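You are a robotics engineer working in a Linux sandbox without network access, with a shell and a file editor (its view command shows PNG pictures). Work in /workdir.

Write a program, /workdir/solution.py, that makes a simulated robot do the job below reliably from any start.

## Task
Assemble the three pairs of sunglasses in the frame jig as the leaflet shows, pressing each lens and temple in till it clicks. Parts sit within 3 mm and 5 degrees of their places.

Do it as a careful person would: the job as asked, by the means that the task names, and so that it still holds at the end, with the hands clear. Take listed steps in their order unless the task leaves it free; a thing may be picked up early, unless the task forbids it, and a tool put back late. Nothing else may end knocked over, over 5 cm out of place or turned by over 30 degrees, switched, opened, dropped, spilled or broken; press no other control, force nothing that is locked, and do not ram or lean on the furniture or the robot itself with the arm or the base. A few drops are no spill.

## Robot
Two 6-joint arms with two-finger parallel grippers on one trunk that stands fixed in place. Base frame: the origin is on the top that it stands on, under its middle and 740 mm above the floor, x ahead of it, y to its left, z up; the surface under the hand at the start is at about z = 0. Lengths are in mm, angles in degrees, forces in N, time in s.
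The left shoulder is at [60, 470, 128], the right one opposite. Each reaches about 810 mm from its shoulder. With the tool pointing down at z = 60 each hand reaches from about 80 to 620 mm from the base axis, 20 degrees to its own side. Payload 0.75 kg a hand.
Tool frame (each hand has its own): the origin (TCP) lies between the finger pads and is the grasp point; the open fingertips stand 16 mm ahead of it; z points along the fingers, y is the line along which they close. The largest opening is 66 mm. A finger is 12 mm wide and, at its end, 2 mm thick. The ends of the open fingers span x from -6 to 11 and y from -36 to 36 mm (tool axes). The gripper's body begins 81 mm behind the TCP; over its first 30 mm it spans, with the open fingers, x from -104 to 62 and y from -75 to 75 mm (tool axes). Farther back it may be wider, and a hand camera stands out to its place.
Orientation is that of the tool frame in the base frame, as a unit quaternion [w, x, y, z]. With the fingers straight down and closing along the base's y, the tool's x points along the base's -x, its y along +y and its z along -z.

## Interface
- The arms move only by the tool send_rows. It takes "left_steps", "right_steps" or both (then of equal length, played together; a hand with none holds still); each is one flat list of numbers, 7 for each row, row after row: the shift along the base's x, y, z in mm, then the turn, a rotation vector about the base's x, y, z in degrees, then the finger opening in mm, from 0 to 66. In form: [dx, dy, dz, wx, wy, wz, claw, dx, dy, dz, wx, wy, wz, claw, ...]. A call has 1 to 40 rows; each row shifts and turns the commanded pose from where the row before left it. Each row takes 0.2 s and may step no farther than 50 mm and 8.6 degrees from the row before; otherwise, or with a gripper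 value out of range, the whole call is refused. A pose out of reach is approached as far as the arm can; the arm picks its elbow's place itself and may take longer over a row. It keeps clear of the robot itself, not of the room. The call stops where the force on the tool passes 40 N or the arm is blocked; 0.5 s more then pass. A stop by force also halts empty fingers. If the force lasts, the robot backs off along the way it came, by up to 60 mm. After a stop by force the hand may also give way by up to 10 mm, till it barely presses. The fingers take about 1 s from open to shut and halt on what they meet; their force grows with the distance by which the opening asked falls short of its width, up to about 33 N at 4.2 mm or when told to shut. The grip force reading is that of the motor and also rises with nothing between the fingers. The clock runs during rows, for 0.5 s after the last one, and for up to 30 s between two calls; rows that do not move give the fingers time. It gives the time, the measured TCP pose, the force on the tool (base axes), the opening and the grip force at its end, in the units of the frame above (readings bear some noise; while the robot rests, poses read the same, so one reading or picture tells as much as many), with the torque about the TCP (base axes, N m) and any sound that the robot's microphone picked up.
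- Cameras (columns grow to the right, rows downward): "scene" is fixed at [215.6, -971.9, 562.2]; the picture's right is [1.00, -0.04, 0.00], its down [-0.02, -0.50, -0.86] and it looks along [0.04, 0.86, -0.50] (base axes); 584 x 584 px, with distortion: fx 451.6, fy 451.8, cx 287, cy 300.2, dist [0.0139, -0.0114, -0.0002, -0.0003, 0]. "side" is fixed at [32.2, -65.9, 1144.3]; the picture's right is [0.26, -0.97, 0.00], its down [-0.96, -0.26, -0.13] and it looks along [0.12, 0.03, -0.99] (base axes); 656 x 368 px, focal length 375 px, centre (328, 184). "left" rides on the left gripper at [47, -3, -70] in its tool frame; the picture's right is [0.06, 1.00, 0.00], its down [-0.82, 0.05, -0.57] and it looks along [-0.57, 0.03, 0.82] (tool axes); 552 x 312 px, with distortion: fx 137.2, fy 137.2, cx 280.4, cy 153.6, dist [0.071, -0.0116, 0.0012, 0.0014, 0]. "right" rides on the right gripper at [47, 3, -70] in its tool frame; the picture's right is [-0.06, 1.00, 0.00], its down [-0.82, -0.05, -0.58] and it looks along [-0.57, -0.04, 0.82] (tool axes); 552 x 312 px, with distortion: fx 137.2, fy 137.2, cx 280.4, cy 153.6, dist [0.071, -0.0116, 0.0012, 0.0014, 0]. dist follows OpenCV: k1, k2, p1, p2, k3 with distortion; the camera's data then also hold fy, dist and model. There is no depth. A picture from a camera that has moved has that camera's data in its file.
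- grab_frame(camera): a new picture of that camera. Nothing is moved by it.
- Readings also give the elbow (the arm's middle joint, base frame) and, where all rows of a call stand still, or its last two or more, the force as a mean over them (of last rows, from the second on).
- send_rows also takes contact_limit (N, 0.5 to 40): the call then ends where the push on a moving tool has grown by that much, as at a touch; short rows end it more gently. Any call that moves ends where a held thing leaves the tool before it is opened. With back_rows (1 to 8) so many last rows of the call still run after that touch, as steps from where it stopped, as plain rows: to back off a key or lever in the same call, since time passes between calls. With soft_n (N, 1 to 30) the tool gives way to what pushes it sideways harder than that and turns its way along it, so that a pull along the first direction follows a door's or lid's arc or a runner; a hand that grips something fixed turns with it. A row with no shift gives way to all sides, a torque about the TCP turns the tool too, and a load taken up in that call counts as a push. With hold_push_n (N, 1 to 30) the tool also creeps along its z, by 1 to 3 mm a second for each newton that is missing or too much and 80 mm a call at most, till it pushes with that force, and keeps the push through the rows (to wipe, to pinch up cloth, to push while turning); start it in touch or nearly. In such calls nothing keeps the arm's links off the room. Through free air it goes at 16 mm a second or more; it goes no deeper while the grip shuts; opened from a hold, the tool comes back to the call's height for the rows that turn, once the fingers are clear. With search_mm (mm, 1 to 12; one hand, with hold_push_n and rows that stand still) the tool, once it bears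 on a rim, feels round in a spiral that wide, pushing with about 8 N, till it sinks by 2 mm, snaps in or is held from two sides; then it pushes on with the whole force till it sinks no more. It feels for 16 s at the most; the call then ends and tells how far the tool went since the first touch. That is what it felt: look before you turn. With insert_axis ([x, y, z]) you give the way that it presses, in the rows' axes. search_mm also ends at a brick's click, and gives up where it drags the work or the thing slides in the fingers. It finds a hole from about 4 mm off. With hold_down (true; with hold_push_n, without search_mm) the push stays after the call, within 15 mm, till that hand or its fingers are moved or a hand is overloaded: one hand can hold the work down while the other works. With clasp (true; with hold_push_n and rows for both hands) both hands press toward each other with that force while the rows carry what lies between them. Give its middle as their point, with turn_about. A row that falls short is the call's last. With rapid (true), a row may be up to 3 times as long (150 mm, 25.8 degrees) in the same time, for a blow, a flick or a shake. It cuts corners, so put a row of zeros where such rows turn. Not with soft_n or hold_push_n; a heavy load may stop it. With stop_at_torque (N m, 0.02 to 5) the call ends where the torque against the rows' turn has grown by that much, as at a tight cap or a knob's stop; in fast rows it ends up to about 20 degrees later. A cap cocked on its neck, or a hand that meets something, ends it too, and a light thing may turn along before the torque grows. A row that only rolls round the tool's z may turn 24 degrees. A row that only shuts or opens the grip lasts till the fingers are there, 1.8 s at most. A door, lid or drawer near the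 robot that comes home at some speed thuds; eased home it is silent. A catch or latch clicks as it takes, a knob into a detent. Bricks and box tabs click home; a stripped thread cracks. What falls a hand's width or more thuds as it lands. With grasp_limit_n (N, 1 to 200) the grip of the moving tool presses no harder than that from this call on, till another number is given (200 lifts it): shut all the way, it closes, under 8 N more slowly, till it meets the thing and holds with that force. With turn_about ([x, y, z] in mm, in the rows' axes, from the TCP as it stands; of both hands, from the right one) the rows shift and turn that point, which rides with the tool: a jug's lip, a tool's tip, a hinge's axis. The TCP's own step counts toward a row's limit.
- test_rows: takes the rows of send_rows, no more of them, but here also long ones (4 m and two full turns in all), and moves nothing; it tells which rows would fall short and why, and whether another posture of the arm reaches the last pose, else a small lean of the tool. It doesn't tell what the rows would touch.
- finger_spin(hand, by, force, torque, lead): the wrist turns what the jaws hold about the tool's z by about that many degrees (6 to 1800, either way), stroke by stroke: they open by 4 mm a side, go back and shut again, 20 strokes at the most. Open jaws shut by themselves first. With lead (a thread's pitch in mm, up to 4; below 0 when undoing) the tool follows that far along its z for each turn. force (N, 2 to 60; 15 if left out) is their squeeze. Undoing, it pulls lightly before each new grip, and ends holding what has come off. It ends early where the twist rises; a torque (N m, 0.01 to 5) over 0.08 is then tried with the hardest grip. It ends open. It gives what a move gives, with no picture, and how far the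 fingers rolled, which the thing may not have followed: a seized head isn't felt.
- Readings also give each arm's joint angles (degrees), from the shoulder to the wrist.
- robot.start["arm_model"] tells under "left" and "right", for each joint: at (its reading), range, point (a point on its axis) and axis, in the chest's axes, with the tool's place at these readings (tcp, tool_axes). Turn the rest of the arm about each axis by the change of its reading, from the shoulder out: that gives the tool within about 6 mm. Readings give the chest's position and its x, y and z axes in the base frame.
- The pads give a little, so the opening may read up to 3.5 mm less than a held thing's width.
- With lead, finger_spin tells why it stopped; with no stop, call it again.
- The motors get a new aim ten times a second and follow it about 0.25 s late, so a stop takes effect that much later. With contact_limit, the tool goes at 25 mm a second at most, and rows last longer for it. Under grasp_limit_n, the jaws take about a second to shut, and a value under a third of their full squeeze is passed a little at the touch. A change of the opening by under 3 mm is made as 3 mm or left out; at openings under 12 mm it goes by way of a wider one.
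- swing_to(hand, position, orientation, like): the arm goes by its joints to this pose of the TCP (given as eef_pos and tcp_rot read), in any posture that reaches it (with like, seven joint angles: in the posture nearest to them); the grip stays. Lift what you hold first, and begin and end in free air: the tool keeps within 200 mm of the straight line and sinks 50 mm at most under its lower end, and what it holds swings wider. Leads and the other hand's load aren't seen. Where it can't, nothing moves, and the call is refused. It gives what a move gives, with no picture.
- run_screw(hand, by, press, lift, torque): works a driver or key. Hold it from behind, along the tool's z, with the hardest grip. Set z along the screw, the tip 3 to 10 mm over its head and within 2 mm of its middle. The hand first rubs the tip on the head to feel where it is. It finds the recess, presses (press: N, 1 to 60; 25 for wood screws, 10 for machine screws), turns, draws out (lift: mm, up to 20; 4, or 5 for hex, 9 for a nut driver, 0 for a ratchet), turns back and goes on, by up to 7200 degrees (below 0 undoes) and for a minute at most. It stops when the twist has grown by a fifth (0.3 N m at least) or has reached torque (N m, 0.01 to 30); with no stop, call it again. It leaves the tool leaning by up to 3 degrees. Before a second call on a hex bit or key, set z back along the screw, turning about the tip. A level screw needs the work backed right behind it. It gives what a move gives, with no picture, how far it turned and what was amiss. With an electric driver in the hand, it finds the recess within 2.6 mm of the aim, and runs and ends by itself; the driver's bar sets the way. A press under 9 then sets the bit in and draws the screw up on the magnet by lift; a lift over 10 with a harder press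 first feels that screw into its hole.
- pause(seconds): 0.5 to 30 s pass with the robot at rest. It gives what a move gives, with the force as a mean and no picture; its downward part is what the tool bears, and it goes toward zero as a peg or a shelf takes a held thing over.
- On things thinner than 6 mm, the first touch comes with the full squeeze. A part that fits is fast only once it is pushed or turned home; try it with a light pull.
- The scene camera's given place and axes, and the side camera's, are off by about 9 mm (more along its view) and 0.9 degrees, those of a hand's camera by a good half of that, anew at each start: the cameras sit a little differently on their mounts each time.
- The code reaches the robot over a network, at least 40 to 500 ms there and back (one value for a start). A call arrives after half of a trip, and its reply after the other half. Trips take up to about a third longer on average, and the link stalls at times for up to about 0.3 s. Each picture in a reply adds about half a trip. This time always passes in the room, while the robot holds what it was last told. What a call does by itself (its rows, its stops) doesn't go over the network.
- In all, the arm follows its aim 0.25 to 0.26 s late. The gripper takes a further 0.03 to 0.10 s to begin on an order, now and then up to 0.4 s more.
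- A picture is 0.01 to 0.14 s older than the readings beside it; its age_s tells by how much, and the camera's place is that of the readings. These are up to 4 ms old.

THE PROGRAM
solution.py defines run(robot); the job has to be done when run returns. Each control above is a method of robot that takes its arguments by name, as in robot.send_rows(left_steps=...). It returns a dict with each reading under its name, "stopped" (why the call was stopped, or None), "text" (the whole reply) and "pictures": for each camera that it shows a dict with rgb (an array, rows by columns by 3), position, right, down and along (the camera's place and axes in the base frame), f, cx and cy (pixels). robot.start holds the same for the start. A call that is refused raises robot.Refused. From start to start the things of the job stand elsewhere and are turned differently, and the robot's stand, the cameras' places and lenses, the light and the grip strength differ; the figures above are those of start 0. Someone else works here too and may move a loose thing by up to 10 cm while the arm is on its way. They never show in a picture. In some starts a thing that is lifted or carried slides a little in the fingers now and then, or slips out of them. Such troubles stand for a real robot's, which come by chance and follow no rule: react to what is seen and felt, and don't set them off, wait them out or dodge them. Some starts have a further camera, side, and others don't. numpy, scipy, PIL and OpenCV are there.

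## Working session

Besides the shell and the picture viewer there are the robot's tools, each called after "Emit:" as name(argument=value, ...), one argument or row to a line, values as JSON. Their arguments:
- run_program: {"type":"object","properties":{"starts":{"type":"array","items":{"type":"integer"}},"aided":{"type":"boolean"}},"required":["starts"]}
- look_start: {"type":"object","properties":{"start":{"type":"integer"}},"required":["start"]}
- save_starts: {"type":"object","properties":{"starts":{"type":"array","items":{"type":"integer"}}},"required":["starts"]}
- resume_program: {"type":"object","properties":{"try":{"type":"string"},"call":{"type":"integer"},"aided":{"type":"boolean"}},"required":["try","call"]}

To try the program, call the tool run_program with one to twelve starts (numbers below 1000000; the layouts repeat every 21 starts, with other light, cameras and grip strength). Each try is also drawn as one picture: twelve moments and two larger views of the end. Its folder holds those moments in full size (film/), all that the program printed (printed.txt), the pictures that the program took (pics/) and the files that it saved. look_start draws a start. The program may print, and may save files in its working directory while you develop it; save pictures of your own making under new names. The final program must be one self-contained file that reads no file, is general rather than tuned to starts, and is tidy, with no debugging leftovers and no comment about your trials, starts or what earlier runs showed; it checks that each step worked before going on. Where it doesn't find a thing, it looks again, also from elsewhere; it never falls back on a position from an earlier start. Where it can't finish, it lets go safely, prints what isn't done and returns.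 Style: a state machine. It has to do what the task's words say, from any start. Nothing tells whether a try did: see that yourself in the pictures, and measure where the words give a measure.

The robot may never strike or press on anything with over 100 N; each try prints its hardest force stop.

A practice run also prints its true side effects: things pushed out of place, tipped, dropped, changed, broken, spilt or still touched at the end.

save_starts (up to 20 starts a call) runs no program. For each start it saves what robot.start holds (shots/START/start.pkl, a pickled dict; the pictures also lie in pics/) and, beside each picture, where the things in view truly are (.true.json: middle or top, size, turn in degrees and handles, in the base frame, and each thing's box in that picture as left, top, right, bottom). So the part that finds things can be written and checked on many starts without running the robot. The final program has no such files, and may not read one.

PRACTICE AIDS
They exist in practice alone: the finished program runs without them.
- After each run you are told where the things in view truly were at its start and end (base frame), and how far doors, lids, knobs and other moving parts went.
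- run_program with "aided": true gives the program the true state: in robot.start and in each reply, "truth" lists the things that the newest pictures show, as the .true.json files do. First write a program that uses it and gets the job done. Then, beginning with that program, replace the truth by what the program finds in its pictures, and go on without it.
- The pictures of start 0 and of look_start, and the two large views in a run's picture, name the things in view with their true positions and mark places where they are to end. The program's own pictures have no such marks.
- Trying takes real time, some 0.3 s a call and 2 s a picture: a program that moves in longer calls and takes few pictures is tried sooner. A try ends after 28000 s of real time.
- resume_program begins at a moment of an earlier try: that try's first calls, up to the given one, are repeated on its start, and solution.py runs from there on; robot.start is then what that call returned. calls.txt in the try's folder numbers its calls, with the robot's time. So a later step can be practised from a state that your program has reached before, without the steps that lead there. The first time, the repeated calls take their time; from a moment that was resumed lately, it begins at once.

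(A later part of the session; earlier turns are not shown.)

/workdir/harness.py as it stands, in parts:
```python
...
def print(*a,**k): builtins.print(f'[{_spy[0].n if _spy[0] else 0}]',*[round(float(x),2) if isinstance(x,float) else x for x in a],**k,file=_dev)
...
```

Emit:
run_program(
  starts=[300,301,302,303,304,305,306,307,308,309,310,311],
)

```text
start 300: the program ran to its end; ended at 1624 s after 916 calls; force stops 0; side effects: none; picture: runs/066_start300/film.png
truly, at the start (base frame, mm): black sunglass front middle [376.0, 14.0, 18.0], turned 58.0 degrees; brown sunglass front middle [363.0, 322.0, 23.0], turned 101.0 degrees; red sunglass front middle [202.0, 273.0, 6.0], turned 121.0 degrees; green left-hand lens middle [430.0, -143.0, 25.0], turned -90.0 degrees; green right-hand lens middle [430.0, -217.0, 25.0], turned -90.0 degrees; orange left-hand lens middle [278.0, -143.0, 25.0], turned -90.0 degrees; orange right-hand lens middle [278.0, -217.0, 25.0], turned -90.0 degrees; grey left-hand lens middle [354.0, -143.0, 25.0], turned -90.0 degrees; grey right-hand lens middle [354.0, -217.0, 25.0], turned -90.0 degrees; black left-hand plug-in temple middle [170.0, -191.0, 4.0], turned 175.0 degrees; black right-hand plug-in temple middle [454.0, -418.0, 3.0], turned -148.0 degrees; brown left-hand plug-in temple middle [282.0, -417.0, 5.0], turned 9.0 degrees; brown right-hand plug-in temple middle [520.0, -269.0, 2.0], turned 30.0 degrees; red left-hand plug-in temple middle [539.0, -265.0, 5.0], turned -29.0 degrees; red right-hand plug-in temple middle [205.0, -348.0, 5.0], turned 64.0 degrees; lens rest middle [355.0, -180.0, 12.0], turned -90.0 degrees
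truly, at the end (base frame, mm): black sunglass front middle [276.0, 21.0, 18.0], turned -90.0 degrees; brown sunglass front middle [355.0, 20.0, 18.0], turned -90.0 degrees; red sunglass front middle [436.0, 21.0, 18.0], turned -90.0 degrees; green left-hand lens middle [275.0, 55.0, 15.0], turned -90.0 degrees; green right-hand lens middle [275.0, -14.0, 15.0], turned -90.0 degrees; orange left-hand lens middle [354.0, 55.0, 15.0], turned -90.0 degrees; orange right-hand lens middle [355.0, -14.0, 15.0], turned -90.0 degrees; grey left-hand lens middle [435.0, 55.0, 15.0], turned -90.0 degrees; grey right-hand lens middle [435.0, -14.0, 15.0], turned -90.0 degrees; black left-hand plug-in temple middle [271.0, 81.0, 92.0], turned -90.0 degrees; black right-hand plug-in temple middle [271.0, -40.0, 92.0], turned -90.0 degrees; brown left-hand plug-in temple middle [350.0, 81.0, 92.0], turned -91.0 degrees; brown right-hand plug-in temple middle [351.0, -39.0, 92.0], turned -91.0 degrees; red left-hand plug-in temple middle [431.0, 80.0, 92.0], turned -89.0 degrees; red right-hand plug-in temple middle [431.0, -40.0, 92.0], turned -90.0 degrees; temple holder middle [375.0, -322.0, 17.0], turned -90.0 degrees
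All three pairs are assembled.

start 301: the program ran to its end; ended at 1401 s after 861 calls; force stops 0; side effects: none; picture: runs/066_start301/film.png
truly, at the start (base frame, mm): black sunglass front middle [320.0, 26.0, 18.0], turned 41.0 degrees; brown sunglass front middle [430.0, 201.0, 24.0], turned 114.0 degrees; red sunglass front middle [208.0, 217.0, 15.0], turned -30.0 degrees; green left-hand lens middle [419.0, -127.0, 25.0], turned -90.0 degrees; green right-hand lens middle [419.0, -201.0, 25.0], turned -90.0 degrees; orange left-hand lens middle [267.0, -127.0, 25.0], turned -90.0 degrees; orange right-hand lens middle [267.0, -201.0, 25.0], turned -90.0 degrees; grey left-hand lens middle [343.0, -127.0, 25.0], turned -90.0 degrees; grey right-hand lens middle [343.0, -201.0, 25.0], turned -90.0 degrees; black left-hand plug-in temple middle [515.0, -259.0, 4.0], turned 166.0 degrees; black right-hand plug-in temple middle [436.0, -417.0, 3.0], turned 38.0 degrees; brown left-hand plug-in temple middle [195.0, -76.0, 8.0], turned -58.0 degrees; brown right-hand plug-in temple middle [541.0, -322.0, 4.0], turned 177.0 degrees; red left-hand plug-in temple middle [212.0, -417.0, 4.0], turned -175.0 degrees; red right-hand plug-in temple middle [113.0, -227.0, 3.0], turned 2.0 degrees; sunglasses leaflet middle [598.0, 25.0, 133.0], turned -90.0 degrees
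truly, at the end (base frame, mm): black sunglass front middle [275.0, 20.0, 18.0], turned -90.0 degrees; brown sunglass front middle [356.0, 20.0, 18.0], turned -90.0 degrees; red sunglass front middle [436.0, 21.0, 18.0], turned -90.0 degrees; green left-hand lens middle [275.0, 55.0, 15.0], turned -90.0 degrees; green right-hand lens middle [274.0, -15.0, 15.0], turned -91.0 degrees; orange left-hand lens middle [355.0, 54.0, 15.0], turned -90.0 degrees; orange right-hand lens middle [355.0, -15.0, 15.0], turned -91.0 degrees; grey left-hand lens middle [435.0, 55.0, 15.0], turned -90.0 degrees; grey right-hand lens middle [435.0, -14.0, 15.0], turned -90.0 degrees; black left-hand plug-in temple middle [271.0, 80.0, 92.0], turned -90.0 degrees; black right-hand plug-in temple middle [271.0, -40.0, 92.0], turned -92.0 degrees; brown left-hand plug-in temple middle [351.0, 80.0, 92.0], turned -90.0 degrees; brown right-hand plug-in temple middle [351.0, -40.0, 92.0], turned -91.0 degrees; red left-hand plug-in temple middle [431.0, 81.0, 92.0], turned -90.0 degrees; red right-hand plug-in temple middle [431.0, -39.0, 92.0], turned -92.0 degrees; temple holder middle [375.0, -322.0, 17.0], turned -90.0 degrees
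All three pairs are assembled.

start 302: the program ran to its end; ended at 1810 s after 1041 calls; force stops 0; side effects: none; picture: runs/066_start302/film.png
truly, at the start (base frame, mm): black sunglass front middle [202.0, 19.0, 13.0], turned 75.0 degrees; brown sunglass front middle [372.0, 183.0, 12.0], turned 176.0 degrees; red sunglass front middle [397.0, 66.0, 22.0], turned -172.0 degrees; green left-hand lens middle [386.0, -135.0, 25.0], turned -92.0 degrees; green right-hand lens middle [384.0, -209.0, 25.0], turned -92.0 degrees; orange left-hand lens middle [234.0, -131.0, 25.0], turned -92.0 degrees; orange right-hand lens middle [232.0, -204.0, 25.0], turned -92.0 degrees; grey left-hand lens middle [310.0, -133.0, 25.0], turned -92.0 degrees; grey right-hand lens middle [308.0, -207.0, 25.0], turned -92.0 degrees; black left-hand plug-in temple middle [492.0, -336.0, 6.0], turned 115.0 degrees; black right-hand plug-in temple middle [494.0, -269.0, 3.0], turned -15.0 degrees; brown left-hand plug-in temple middle [392.0, -422.0, 4.0], turned -105.0 degrees; brown right-hand plug-in temple middle [366.0, -308.0, 38.0], turned 53.0 degrees; red left-hand plug-in temple middle [199.0, -368.0, 4.0], turned 27.0 degrees; red right-hand plug-in temple middle [456.0, -367.0, 2.0], turned 159.0 degrees; lens rest middle [309.0, -170.0, 12.0], turned -92.0 degrees
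truly, at the end (base frame, mm): black sunglass front middle [276.0, 19.0, 18.0], turned -90.0 degrees; brown sunglass front middle [355.0, 20.0, 18.0], turned -90.0 degrees; red sunglass front middle [435.0, 19.0, 18.0], turned -90.0 degrees; green left-hand lens middle [275.0, 54.0, 15.0], turned -90.0 degrees; green right-hand lens middle [275.0, -15.0, 15.0], turned -90.0 degrees; orange left-hand lens middle [354.0, 54.0, 15.0], turned -90.0 degrees; orange right-hand lens middle [355.0, -15.0, 15.0], turned -90.0 degrees; grey left-hand lens middle [434.0, 54.0, 15.0], turned -90.0 degrees; grey right-hand lens middle [434.0, -15.0, 15.0], turned -90.0 degrees; black left-hand plug-in temple middle [271.0, 79.0, 92.0], turned -89.0 degrees; black right-hand plug-in temple middle [271.0, -41.0, 92.0], turned -89.0 degrees; brown left-hand plug-in temple middle [350.0, 80.0, 92.0], turned -90.0 degrees; brown right-hand plug-in temple middle [351.0, -40.0, 92.0], turned -91.0 degrees; red left-hand plug-in temple middle [430.0, 80.0, 92.0], turned -91.0 degrees; red right-hand plug-in temple middle [430.0, -40.0, 92.0], turned -92.0 degrees; new felt wheel middle [305.0, 540.0, 10.0], turned -90.0 degrees
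All three pairs are assembled.
Setbacks on the way: a lens has missed its eye; the fingers did not get hold of a lens; the fingers did not get hold of a temple.

start 303: the program ran to its end; ended at 1591 s after 967 calls; force stops 0; side effects: none; picture: runs/066_start303/film.png
truly, at the start (base frame, mm): black sunglass front middle [345.0, 27.0, 18.0], turned -28.0 degrees; brown sunglass front middle [415.0, 268.0, 24.0], turned -101.0 degrees; red sunglass front middle [312.0, 332.0, 24.0], turned -168.0 degrees; green left-hand lens middle [430.0, -143.0, 25.0], turned -90.0 degrees; green right-hand lens middle [430.0, -217.0, 25.0], turned -90.0 degrees; orange left-hand lens middle [278.0, -143.0, 25.0], turned -90.0 degrees; orange right-hand lens middle [278.0, -217.0, 25.0], turned -90.0 degrees; grey left-hand lens middle [354.0, -143.0, 25.0], turned -90.0 degrees; grey right-hand lens middle [354.0, -217.0, 25.0], turned -90.0 degrees; black left-hand plug-in temple middle [568.0, -283.0, 4.0], turned -167.0 degrees; black right-hand plug-in temple middle [512.0, -176.0, 3.0], turned 151.0 degrees; brown left-hand plug-in temple middle [481.0, -72.0, 4.0], turned 144.0 degrees; brown right-hand plug-in temple middle [166.0, -153.0, 3.0], turned 28.0 degrees; red left-hand plug-in temple middle [257.0, -421.0, 4.0], turned -152.0 degrees; red right-hand plug-in temple middle [192.0, -295.0, 3.0], turned 82.0 degrees; sunglasses leaflet middle [629.0, 20.0, 133.0], turned -90.0 degrees
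truly, at the end (base frame, mm): black sunglass front middle [276.0, 19.0, 18.0], turned -90.0 degrees; brown sunglass front middle [356.0, 20.0, 18.0], turned -90.0 degrees; red sunglass front middle [435.0, 19.0, 18.0], turned -90.0 degrees; green left-hand lens middle [275.0, 54.0, 15.0], turned -90.0 degrees; green right-hand lens middle [275.0, -15.0, 15.0], turned -90.0 degrees; orange left-hand lens middle [355.0, 55.0, 15.0], turned -90.0 degrees; orange right-hand lens middle [355.0, -15.0, 15.0], turned -90.0 degrees; grey left-hand lens middle [434.0, 54.0, 15.0], turned -90.0 degrees; grey right-hand lens middle [435.0, -15.0, 15.0], turned -90.0 degrees; black left-hand plug-in temple middle [271.0, 79.0, 92.0], turned -89.0 degrees; black right-hand plug-in temple middle [271.0, -40.0, 92.0], turned -93.0 degrees; brown left-hand plug-in temple middle [351.0, 80.0, 92.0], turned -90.0 degrees; brown right-hand plug-in temple middle [351.0, -40.0, 92.0], turned -91.0 degrees; red left-hand plug-in temple middle [430.0, 80.0, 92.0], turned -90.0 degrees; red right-hand plug-in temple middle [431.0, -40.0, 92.0], turned -92.0 degrees; temple holder middle [375.0, -322.0, 17.0], turned -90.0 degrees
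All three pairs are assembled.

start 304: the program ran to its end; ended at 1769 s after 935 calls; force stops 0; side effects: none; picture: runs/066_start304/film.png
truly, at the start (base frame, mm): black sunglass front middle [283.0, 62.0, 22.0], turned -21.0 degrees; brown sunglass front middle [157.0, 255.0, 15.0], turned -87.0 degrees; red sunglass front middle [254.0, 345.0, 20.0], turned -82.0 degrees; green left-hand lens middle [383.0, -147.0, 25.0], turned -92.0 degrees; green right-hand lens middle [381.0, -221.0, 25.0], turned -92.0 degrees; orange left-hand lens middle [232.0, -143.0, 25.0], turned -92.0 degrees; orange right-hand lens middle [229.0, -216.0, 25.0], turned -92.0 degrees; grey left-hand lens middle [307.0, -145.0, 25.0], turned -92.0 degrees; grey right-hand lens middle [305.0, -218.0, 25.0], turned -92.0 degrees; black left-hand plug-in temple middle [103.0, -279.0, 4.0], turned 178.0 degrees; black right-hand plug-in temple middle [602.0, -292.0, 3.0], turned 10.0 degrees; brown left-hand plug-in temple middle [403.0, -86.0, 10.0], turned 101.0 degrees; brown right-hand plug-in temple middle [499.0, -410.0, 3.0], turned 43.0 degrees; red left-hand plug-in temple middle [304.0, -431.0, 4.0], turned -138.0 degrees; red right-hand plug-in temple middle [319.0, -348.0, 4.0], turned -87.0 degrees; cotton mop middle [415.0, 490.0, 9.0], turned -90.0 degrees
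truly, at the end (base frame, mm): black sunglass front middle [276.0, 19.0, 18.0], turned -90.0 degrees; brown sunglass front middle [355.0, 19.0, 18.0], turned -90.0 degrees; red sunglass front middle [436.0, 20.0, 18.0], turned -90.0 degrees; green left-hand lens middle [275.0, 54.0, 15.0], turned -90.0 degrees; green right-hand lens middle [275.0, -15.0, 15.0], turned -89.0 degrees; orange left-hand lens middle [354.0, 54.0, 15.0], turned -90.0 degrees; orange right-hand lens middle [355.0, -15.0, 15.0], turned -89.0 degrees; grey left-hand lens middle [435.0, 54.0, 15.0], turned -90.0 degrees; grey right-hand lens middle [435.0, -15.0, 15.0], turned -90.0 degrees; black left-hand plug-in temple middle [271.0, 80.0, 92.0], turned -90.0 degrees; black right-hand plug-in temple middle [271.0, -40.0, 92.0], turned -92.0 degrees; brown left-hand plug-in temple middle [350.0, 80.0, 92.0], turned -90.0 degrees; brown right-hand plug-in temple middle [351.0, -40.0, 92.0], turned -91.0 degrees; red left-hand plug-in temple middle [431.0, 80.0, 92.0], turned -90.0 degrees; red right-hand plug-in temple middle [431.0, -40.0, 92.0], turned -92.0 degrees; new felt wheel middle [305.0, 540.0, 10.0], turned -90.0 degrees
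All three pairs are assembled.

start 305: the program ran to its end; ended at 1435 s after 942 calls; force stops 0; side effects: none; picture: runs/066_start305/film.png
truly, at the start (base frame, mm): black sunglass front middle [134.0, 172.0, 6.0], turned -56.0 degrees; brown sunglass front middle [363.0, 168.0, 18.0], turned -159.0 degrees; red sunglass front middle [358.0, 62.0, 18.0], turned 170.0 degrees; green left-hand lens middle [430.0, -143.0, 25.0], turned -90.0 degrees; green right-hand lens middle [430.0, -217.0, 25.0], turned -90.0 degrees; orange left-hand lens middle [278.0, -143.0, 25.0], turned -90.0 degrees; orange right-hand lens middle [278.0, -217.0, 25.0], turned -90.0 degrees; grey left-hand lens middle [354.0, -143.0, 25.0], turned -90.0 degrees; grey right-hand lens middle [354.0, -217.0, 25.0], turned -90.0 degrees; black left-hand plug-in temple middle [426.0, -393.0, 4.0], turned -100.0 degrees; black right-hand plug-in temple middle [513.0, -407.0, 4.0], turned -129.0 degrees; brown left-hand plug-in temple middle [141.0, -112.0, 4.0], turned -28.0 degrees; brown right-hand plug-in temple middle [142.0, -268.0, 3.0], turned -58.0 degrees; red left-hand plug-in temple middle [326.0, -456.0, 4.0], turned 79.0 degrees; red right-hand plug-in temple middle [486.0, -301.0, 7.0], turned -2.0 degrees; temple holder middle [375.0, -322.0, 17.0], turned -90.0 degrees
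truly, at the end (base frame, mm): black sunglass front middle [276.0, 19.0, 18.0], turned -90.0 degrees; brown sunglass front middle [355.0, 19.0, 18.0], turned -90.0 degrees; red sunglass front middle [436.0, 20.0, 18.0], turned -90.0 degrees; green left-hand lens middle [275.0, 54.0, 15.0], turned -90.0 degrees; green right-hand lens middle [275.0, -15.0, 15.0], turned -90.0 degrees; orange left-hand lens middle [355.0, 54.0, 15.0], turned -90.0 degrees; orange right-hand lens middle [354.0, -15.0, 15.0], turned -89.0 degrees; grey left-hand lens middle [435.0, 54.0, 15.0], turned -90.0 degrees; grey right-hand lens middle [435.0, -15.0, 15.0], turned -90.0 degrees; black left-hand plug-in temple middle [271.0, 80.0, 92.0], turned -90.0 degrees; black right-hand plug-in temple middle [271.0, -41.0, 92.0], turned -89.0 degrees; brown left-hand plug-in temple middle [351.0, 80.0, 92.0], turned -92.0 degrees; brown right-hand plug-in temple middle [351.0, -40.0, 92.0], turned -93.0 degrees; red left-hand plug-in temple middle [431.0, 80.0, 92.0], turned -90.0 degrees; red right-hand plug-in temple middle [431.0, -40.0, 92.0], turned -91.0 degrees; temple holder middle [375.0, -322.0, 17.0], turned -90.0 degrees
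All three pairs are assembled.

start 306: the program ran to its end; ended at 1822 s after 957 calls; force stops 0; side effects: none; picture: runs/066_start306/film.png
truly, at the start (base frame, mm): black sunglass front middle [336.0, 223.0, 12.0], turned -175.0 degrees; brown sunglass front middle [459.0, -67.0, 18.0], turned 54.0 degrees; red sunglass front middle [339.0, -4.0, 22.0], turned -79.0 degrees; green left-hand lens middle [430.0, -243.0, 25.0], turned -90.0 degrees; green right-hand lens middle [430.0, -317.0, 25.0], turned -90.0 degrees; orange left-hand lens middle [278.0, -243.0, 25.0], turned -90.0 degrees; orange right-hand lens middle [278.0, -317.0, 25.0], turned -90.0 degrees; grey left-hand lens middle [354.0, -243.0, 25.0], turned -90.0 degrees; grey right-hand lens middle [354.0, -317.0, 25.0], turned -90.0 degrees; black left-hand plug-in temple middle [393.0, -531.0, 4.0], turned -143.0 degrees; black right-hand plug-in temple middle [559.0, -460.0, 3.0], turned -67.0 degrees; brown left-hand plug-in temple middle [247.0, -463.0, 4.0], turned 144.0 degrees; brown right-hand plug-in temple middle [530.0, -334.0, 5.0], turned -61.0 degrees; red left-hand plug-in temple middle [229.0, -161.0, 14.0], turned 89.0 degrees; red right-hand plug-in temple middle [248.0, -382.0, 8.0], turned 118.0 degrees; spacer collar middle [415.0, 470.0, 8.0], turned -90.0 degrees
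truly, at the end (base frame, mm): black sunglass front middle [275.0, -81.0, 18.0], turned -90.0 degrees; brown sunglass front middle [355.0, -81.0, 18.0], turned -90.0 degrees; red sunglass front middle [436.0, -81.0, 18.0], turned -90.0 degrees; green left-hand lens middle [274.0, -46.0, 15.0], turned -89.0 degrees; green right-hand lens middle [274.0, -115.0, 15.0], turned -89.0 degrees; orange left-hand lens middle [354.0, -46.0, 15.0], turned -91.0 degrees; orange right-hand lens middle [354.0, -115.0, 15.0], turned -90.0 degrees; grey left-hand lens middle [435.0, -46.0, 15.0], turned -90.0 degrees; grey right-hand lens middle [435.0, -115.0, 15.0], turned -90.0 degrees; black left-hand plug-in temple middle [270.0, -21.0, 92.0], turned -89.0 degrees; black right-hand plug-in temple middle [270.0, -141.0, 92.0], turned -89.0 degrees; brown left-hand plug-in temple middle [350.0, -21.0, 92.0], turned -88.0 degrees; brown right-hand plug-in temple middle [350.0, -141.0, 92.0], turned -90.0 degrees; red left-hand plug-in temple middle [431.0, -21.0, 92.0], turned -88.0 degrees; red right-hand plug-in temple middle [431.0, -141.0, 92.0], turned -91.0 degrees; new felt wheel middle [305.0, 440.0, 10.0], turned -90.0 degrees
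All three pairs are assembled.

start 307: the program ran to its end; ended at 1565 s after 914 calls; force stops 0; side effects: none; picture: runs/066_start307/film.png
truly, at the start (base frame, mm): black sunglass front middle [475.0, 343.0, 17.0], turned 21.0 degrees; brown sunglass front middle [350.0, 21.0, 18.0], turned 17.0 degrees; red sunglass front middle [261.0, 323.0, 23.0], turned -65.0 degrees; green left-hand lens middle [411.0, -132.0, 25.0], turned -90.0 degrees; green right-hand lens middle [411.0, -206.0, 25.0], turned -90.0 degrees; orange left-hand lens middle [259.0, -132.0, 25.0], turned -90.0 degrees; orange right-hand lens middle [259.0, -205.0, 25.0], turned -90.0 degrees; grey left-hand lens middle [335.0, -132.0, 25.0], turned -90.0 degrees; grey right-hand lens middle [335.0, -206.0, 25.0], turned -90.0 degrees; black left-hand plug-in temple middle [494.0, 22.0, 11.0], turned 15.0 degrees; black right-hand plug-in temple middle [536.0, -304.0, 3.0], turned -149.0 degrees; brown left-hand plug-in temple middle [536.0, -380.0, 6.0], turned 42.0 degrees; brown right-hand plug-in temple middle [517.0, -145.0, 3.0], turned 151.0 degrees; red left-hand plug-in temple middle [373.0, -409.0, 4.0], turned 32.0 degrees; red right-hand plug-in temple middle [309.0, -412.0, 3.0], turned 42.0 degrees; lens rest middle [336.0, -169.0, 12.0], turned -90.0 degrees
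truly, at the end (base frame, mm): black sunglass front middle [276.0, 20.0, 18.0], turned -90.0 degrees; brown sunglass front middle [355.0, 19.0, 18.0], turned -90.0 degrees; red sunglass front middle [435.0, 19.0, 18.0], turned -90.0 degrees; green left-hand lens middle [275.0, 55.0, 15.0], turned -90.0 degrees; green right-hand lens middle [275.0, -14.0, 15.0], turned -90.0 degrees; orange left-hand lens middle [354.0, 54.0, 15.0], turned -90.0 degrees; orange right-hand lens middle [354.0, -15.0, 15.0], turned -91.0 degrees; grey left-hand lens middle [434.0, 54.0, 15.0], turned -90.0 degrees; grey right-hand lens middle [435.0, -15.0, 15.0], turned -90.0 degrees; black left-hand plug-in temple middle [271.0, 81.0, 92.0], turned -91.0 degrees; black right-hand plug-in temple middle [271.0, -40.0, 92.0], turned -90.0 degrees; brown left-hand plug-in temple middle [350.0, 79.0, 92.0], turned -89.0 degrees; brown right-hand plug-in temple middle [350.0, -40.0, 92.0], turned -92.0 degrees; red left-hand plug-in temple middle [430.0, 79.0, 92.0], turned -89.0 degrees; red right-hand plug-in temple middle [431.0, -40.0, 92.0], turned -92.0 degrees; temple holder middle [325.0, -328.0, 17.0], turned -98.0 degrees
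All three pairs are assembled.
Setbacks on the way: a temple is no longer where it was.

start 308: the program ran to its end; ended at 1365 s after 849 calls; force stops 0; side effects: none; picture: runs/066_start308/film.png
truly, at the start (base frame, mm): black sunglass front middle [204.0, 132.0, 6.0], turned 92.0 degrees; brown sunglass front middle [384.0, 298.0, 24.0], turned -97.0 degrees; red sunglass front middle [340.0, 86.0, 23.0], turned -141.0 degrees; green left-hand lens middle [441.0, -142.0, 25.0], turned -91.0 degrees; green right-hand lens middle [440.0, -215.0, 25.0], turned -91.0 degrees; orange left-hand lens middle [289.0, -140.0, 25.0], turned -91.0 degrees; orange right-hand lens middle [288.0, -213.0, 25.0], turned -91.0 degrees; grey left-hand lens middle [365.0, -141.0, 25.0], turned -91.0 degrees; grey right-hand lens middle [364.0, -214.0, 25.0], turned -91.0 degrees; black left-hand plug-in temple middle [523.0, -372.0, 4.0], turned 98.0 degrees; black right-hand plug-in temple middle [233.0, -359.0, 3.0], turned -19.0 degrees; brown left-hand plug-in temple middle [161.0, -258.0, 4.0], turned 82.0 degrees; brown right-hand plug-in temple middle [149.0, -110.0, 3.0], turned 64.0 degrees; red left-hand plug-in temple middle [511.0, -216.0, 6.0], turned 42.0 degrees; red right-hand plug-in temple middle [335.0, -393.0, 3.0], turned 77.0 degrees; temple holder middle [375.0, -322.0, 17.0], turned -90.0 degrees
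truly, at the end (base frame, mm): black sunglass front middle [276.0, 20.0, 18.0], turned -90.0 degrees; brown sunglass front middle [355.0, 20.0, 18.0], turned -90.0 degrees; red sunglass front middle [436.0, 20.0, 18.0], turned -90.0 degrees; green left-hand lens middle [275.0, 54.0, 15.0], turned -90.0 degrees; green right-hand lens middle [275.0, -15.0, 15.0], turned -90.0 degrees; orange left-hand lens middle [354.0, 54.0, 15.0], turned -90.0 degrees; orange right-hand lens middle [355.0, -15.0, 15.0], turned -89.0 degrees; grey left-hand lens middle [435.0, 55.0, 15.0], turned -90.0 degrees; grey right-hand lens middle [435.0, -14.0, 15.0], turned -90.0 degrees; black left-hand plug-in temple middle [271.0, 80.0, 92.0], turned -90.0 degrees; black right-hand plug-in temple middle [271.0, -40.0, 92.0], turned -90.0 degrees; brown left-hand plug-in temple middle [350.0, 80.0, 92.0], turned -89.0 degrees; brown right-hand plug-in temple middle [351.0, -40.0, 92.0], turned -91.0 degrees; red left-hand plug-in temple middle [431.0, 81.0, 92.0], turned -90.0 degrees; red right-hand plug-in temple middle [431.0, -39.0, 92.0], turned -91.0 degrees; temple holder middle [375.0, -322.0, 17.0], turned -90.0 degrees
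All three pairs are assembled.

start 309: the program ran to its end; ended at 1631 s after 1115 calls; force stops 0; side effects: none; picture: runs/066_start309/film.png
truly, at the start (base frame, mm): black sunglass front middle [334.0, -17.0, 18.0], turned -97.0 degrees; brown sunglass front middle [332.0, 335.0, 19.0], turned 139.0 degrees; red sunglass front middle [157.0, 144.0, 10.0], turned -150.0 degrees; green left-hand lens middle [430.0, -143.0, 25.0], turned -90.0 degrees; green right-hand lens middle [430.0, -217.0, 25.0], turned -90.0 degrees; orange left-hand lens middle [278.0, -143.0, 25.0], turned -90.0 degrees; orange right-hand lens middle [278.0, -217.0, 25.0], turned -90.0 degrees; grey left-hand lens middle [354.0, -143.0, 25.0], turned -90.0 degrees; grey right-hand lens middle [354.0, -217.0, 25.0], turned -90.0 degrees; black left-hand plug-in temple middle [140.0, -217.0, 4.0], turned -158.0 degrees; black right-hand plug-in temple middle [383.0, -302.0, 38.0], turned 9.0 degrees; brown left-hand plug-in temple middle [531.0, -286.0, 4.0], turned -61.0 degrees; brown right-hand plug-in temple middle [463.0, -460.0, 3.0], turned 100.0 degrees; red left-hand plug-in temple middle [203.0, -41.0, 4.0], turned -48.0 degrees; red right-hand plug-in temple middle [507.0, -415.0, 3.0], turned 66.0 degrees; lens rest middle [355.0, -180.0, 12.0], turned -90.0 degrees
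truly, at the end (base frame, mm): black sunglass front middle [275.0, 19.0, 18.0], turned -90.0 degrees; brown sunglass front middle [356.0, 20.0, 18.0], turned -90.0 degrees; red sunglass front middle [435.0, 19.0, 18.0], turned -90.0 degrees; green left-hand lens middle [274.0, 54.0, 15.0], turned -90.0 degrees; green right-hand lens middle [274.0, -15.0, 15.0], turned -89.0 degrees; orange left-hand lens middle [355.0, 54.0, 15.0], turned -90.0 degrees; orange right-hand lens middle [355.0, -15.0, 15.0], turned -90.0 degrees; grey left-hand lens middle [435.0, 54.0, 15.0], turned -90.0 degrees; grey right-hand lens middle [434.0, -15.0, 15.0], turned -90.0 degrees; black left-hand plug-in temple middle [270.0, 80.0, 92.0], turned -90.0 degrees; black right-hand plug-in temple middle [270.0, -41.0, 92.0], turned -90.0 degrees; brown left-hand plug-in temple middle [351.0, 80.0, 92.0], turned -90.0 degrees; brown right-hand plug-in temple middle [351.0, -40.0, 92.0], turned -91.0 degrees; red left-hand plug-in temple middle [431.0, 80.0, 92.0], turned -90.0 degrees; red right-hand plug-in temple middle [430.0, -41.0, 92.0], turned -90.0 degrees; temple holder middle [375.0, -322.0, 17.0], turned -90.0 degrees
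All three pairs are assembled.
Setbacks on the way: the right arm was stopped on its way (stopped in row 6 (right hand): the held thing left the tool; the commanded pose is now the measured one).

start 310: the program ran to its end; ended at 1514 s after 1044 calls; force stops 0; side effects: none; picture: runs/066_start310/film.png
truly, at the start (base frame, mm): black sunglass front middle [314.0, -20.0, 18.0], turned 50.0 degrees; brown sunglass front middle [335.0, 213.0, 22.0], turned -54.0 degrees; red sunglass front middle [224.0, 322.0, 15.0], turned -154.0 degrees; green left-hand lens middle [436.0, -146.0, 25.0], turned -92.0 degrees; green right-hand lens middle [434.0, -220.0, 25.0], turned -92.0 degrees; orange left-hand lens middle [284.0, -142.0, 25.0], turned -92.0 degrees; orange right-hand lens middle [282.0, -215.0, 25.0], turned -92.0 degrees; grey left-hand lens middle [360.0, -144.0, 25.0], turned -92.0 degrees; grey right-hand lens middle [358.0, -217.0, 25.0], turned -92.0 degrees; black left-hand plug-in temple middle [173.0, -347.0, 4.0], turned -132.0 degrees; black right-hand plug-in temple middle [165.0, -224.0, 3.0], turned 149.0 degrees; brown left-hand plug-in temple middle [139.0, -132.0, 4.0], turned -93.0 degrees; brown right-hand plug-in temple middle [298.0, -435.0, 3.0], turned 3.0 degrees; red left-hand plug-in temple middle [555.0, -256.0, 4.0], turned -49.0 degrees; red right-hand plug-in temple middle [212.0, -406.0, 3.0], turned 10.0 degrees; cotton mop middle [415.0, 490.0, 9.0], turned -90.0 degrees
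truly, at the end (base frame, mm): black sunglass front middle [276.0, 19.0, 18.0], turned -90.0 degrees; brown sunglass front middle [356.0, 20.0, 18.0], turned -90.0 degrees; red sunglass front middle [436.0, 20.0, 18.0], turned -90.0 degrees; green left-hand lens middle [275.0, 54.0, 15.0], turned -89.0 degrees; green right-hand lens middle [275.0, -15.0, 15.0], turned -90.0 degrees; orange left-hand lens middle [355.0, 55.0, 15.0], turned -90.0 degrees; orange right-hand lens middle [355.0, -14.0, 15.0], turned -90.0 degrees; grey left-hand lens middle [435.0, 55.0, 15.0], turned -90.0 degrees; grey right-hand lens middle [435.0, -15.0, 15.0], turned -90.0 degrees; black left-hand plug-in temple middle [271.0, 80.0, 92.0], turned -90.0 degrees; black right-hand plug-in temple middle [271.0, -41.0, 92.0], turned -90.0 degrees; brown left-hand plug-in temple middle [351.0, 81.0, 92.0], turned -90.0 degrees; brown right-hand plug-in temple middle [351.0, -40.0, 92.0], turned -91.0 degrees; red left-hand plug-in temple middle [431.0, 80.0, 92.0], turned -90.0 degrees; red right-hand plug-in temple middle [431.0, -40.0, 92.0], turned -92.0 degrees; temple holder middle [375.0, -322.0, 17.0], turned -90.0 degrees
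All three pairs are assembled.
Setbacks on the way: the fingers did not get hold of a front; a front is no longer where it was.

start 311: the program ran to its end; ended at 1358 s after 852 calls; force stops 0; side effects: none; picture: runs/066_start311/film.png
truly, at the start (base frame, mm): black sunglass front middle [270.0, 288.0, 24.0], turned -14.0 degrees; brown sunglass front middle [266.0, 81.0, 24.0], turned 78.0 degrees; red sunglass front middle [448.0, 34.0, 18.0], turned 136.0 degrees; green left-hand lens middle [430.0, -143.0, 25.0], turned -90.0 degrees; green right-hand lens middle [430.0, -217.0, 25.0], turned -90.0 degrees; orange left-hand lens middle [278.0, -143.0, 25.0], turned -90.0 degrees; orange right-hand lens middle [278.0, -217.0, 25.0], turned -90.0 degrees; grey left-hand lens middle [354.0, -143.0, 25.0], turned -90.0 degrees; grey right-hand lens middle [354.0, -217.0, 25.0], turned -90.0 degrees; black left-hand plug-in temple middle [566.0, -265.0, 4.0], turned -139.0 degrees; black right-hand plug-in temple middle [270.0, -449.0, 3.0], turned 65.0 degrees; brown left-hand plug-in temple middle [86.0, -171.0, 4.0], turned -170.0 degrees; brown right-hand plug-in temple middle [210.0, -101.0, 3.0], turned -6.0 degrees; red left-hand plug-in temple middle [572.0, -381.0, 4.0], turned 129.0 degrees; red right-hand plug-in temple middle [503.0, -431.0, 3.0], turned -86.0 degrees; front rest middle [370.0, 268.0, 9.0], turned -92.0 degrees
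truly, at the end (base frame, mm): black sunglass front middle [276.0, 19.0, 18.0], turned -90.0 degrees; brown sunglass front middle [356.0, 20.0, 18.0], turned -90.0 degrees; red sunglass front middle [436.0, 19.0, 18.0], turned -90.0 degrees; green left-hand lens middle [275.0, 54.0, 15.0], turned -90.0 degrees; green right-hand lens middle [275.0, -15.0, 15.0], turned -90.0 degrees; orange left-hand lens middle [355.0, 55.0, 15.0], turned -90.0 degrees; orange right-hand lens middle [355.0, -14.0, 15.0], turned -91.0 degrees; grey left-hand lens middle [435.0, 54.0, 15.0], turned -90.0 degrees; grey right-hand lens middle [435.0, -15.0, 15.0], turned -90.0 degrees; black left-hand plug-in temple middle [271.0, 80.0, 92.0], turned -90.0 degrees; black right-hand plug-in temple middle [271.0, -40.0, 92.0], turned -91.0 degrees; brown left-hand plug-in temple middle [351.0, 80.0, 92.0], turned -89.0 degrees; brown right-hand plug-in temple middle [351.0, -39.0, 92.0], turned -93.0 degrees; red left-hand plug-in temple middle [431.0, 80.0, 92.0], turned -91.0 degrees; red right-hand plug-in temple middle [431.0, -40.0, 92.0], turned -93.0 degrees; temple holder middle [375.0, -322.0, 17.0], turned -90.0 degrees
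All three pairs are assembled.
Setbacks on the way: the left arm cannot reach that far.
```

```bash
cd /workdir; cmp solution.py final_066.py && echo same
ls runs/066_start302 runs/066_start302/film | head -30; grep -n -i "heard\|stopped" runs/066_start302/calls.txt | head -5; head -3 runs/066_start302/calls.txt; tail -3 runs/066_start309/printed.txt | cut -c1-250
```

```text
same
runs/066_start302:
calls.txt
film
film.png
pics
printed.txt
solution.py

runs/066_start302/film:
00_0s.png
01_49s.png
02_86s.png
03_181s.png
04_287s.png
05_440s.png
06_609s.png
07_836s.png
08_1032s.png
09_1275s.png
10_1497s.png
11_1810s.png
1 0.8 s swing_to
2 1.8 s swing_to
3 3.3 s send_rows
All three pairs are assembled.
Setbacks on the way: the right arm was stopped on its way (stopped in row 6 (right hand): the held thing left the tool; the commanded pose is now the measured one).
```

View /workdir/runs/066_start302/film.png

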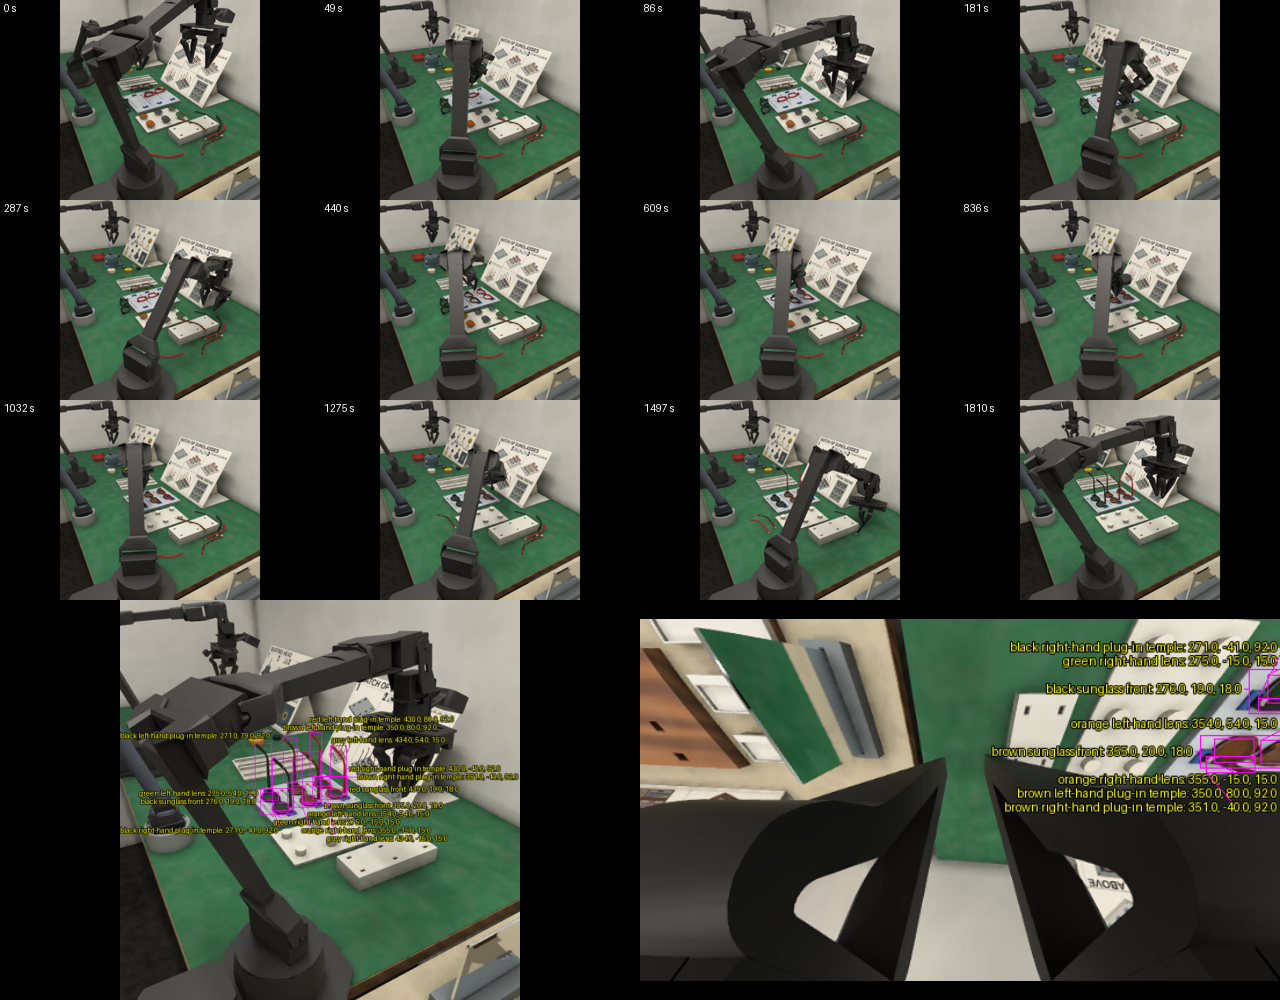

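```bash
cd /workdir; grep -n -i -E "open\(|pickle|truth|# dev|trial|earlier run|start [0-9]|import " solution.py; python - <<'E'
import ast,re
s=open('/workdir/solution.py').read(); t=ast.parse(s)
names={n.name for n in ast.walk(t) if isinstance(n,(ast.FunctionDef,ast.ClassDef))}|{x.id for n in t.body if isinstance(n,ast.Assign) for tt in n.targets for x in ast.walk(tt) if isinstance(x,ast.Name)}
print('unused:',[n for n in names if len(re.findall(r'\b'+n+r'\b',s))<2])
E
head -22 solution.py
```

```text
1:import copy
2:import itertools
4:import cv2
5:import numpy as np
6:from scipy.optimize import least_squares, linear_sum_assignment
7:from scipy.sparse.csgraph import dijkstra
8:from scipy.spatial import cKDTree
9:from scipy.spatial.transform import Rotation
unused: ['LENS_COLOURS', 'LENS_WIDTH']
import copy
import itertools

import cv2
import numpy as np
from scipy.optimize import least_squares, linear_sum_assignment
from scipy.sparse.csgraph import dijkstra
from scipy.spatial import cKDTree
from scipy.spatial.transform import Rotation


# ---------------------------------------------------------------- poses (mm, degrees)

def frame(rotation=np.eye(3), position=(0, 0, 0)):
    pose = np.eye(4)
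    pose[:3, :3], pose[:3, 3] = rotation, position
    return pose


def shift(x=0.0, y=0.0, z=0.0):
    return frame(position=(x, y, z))
```

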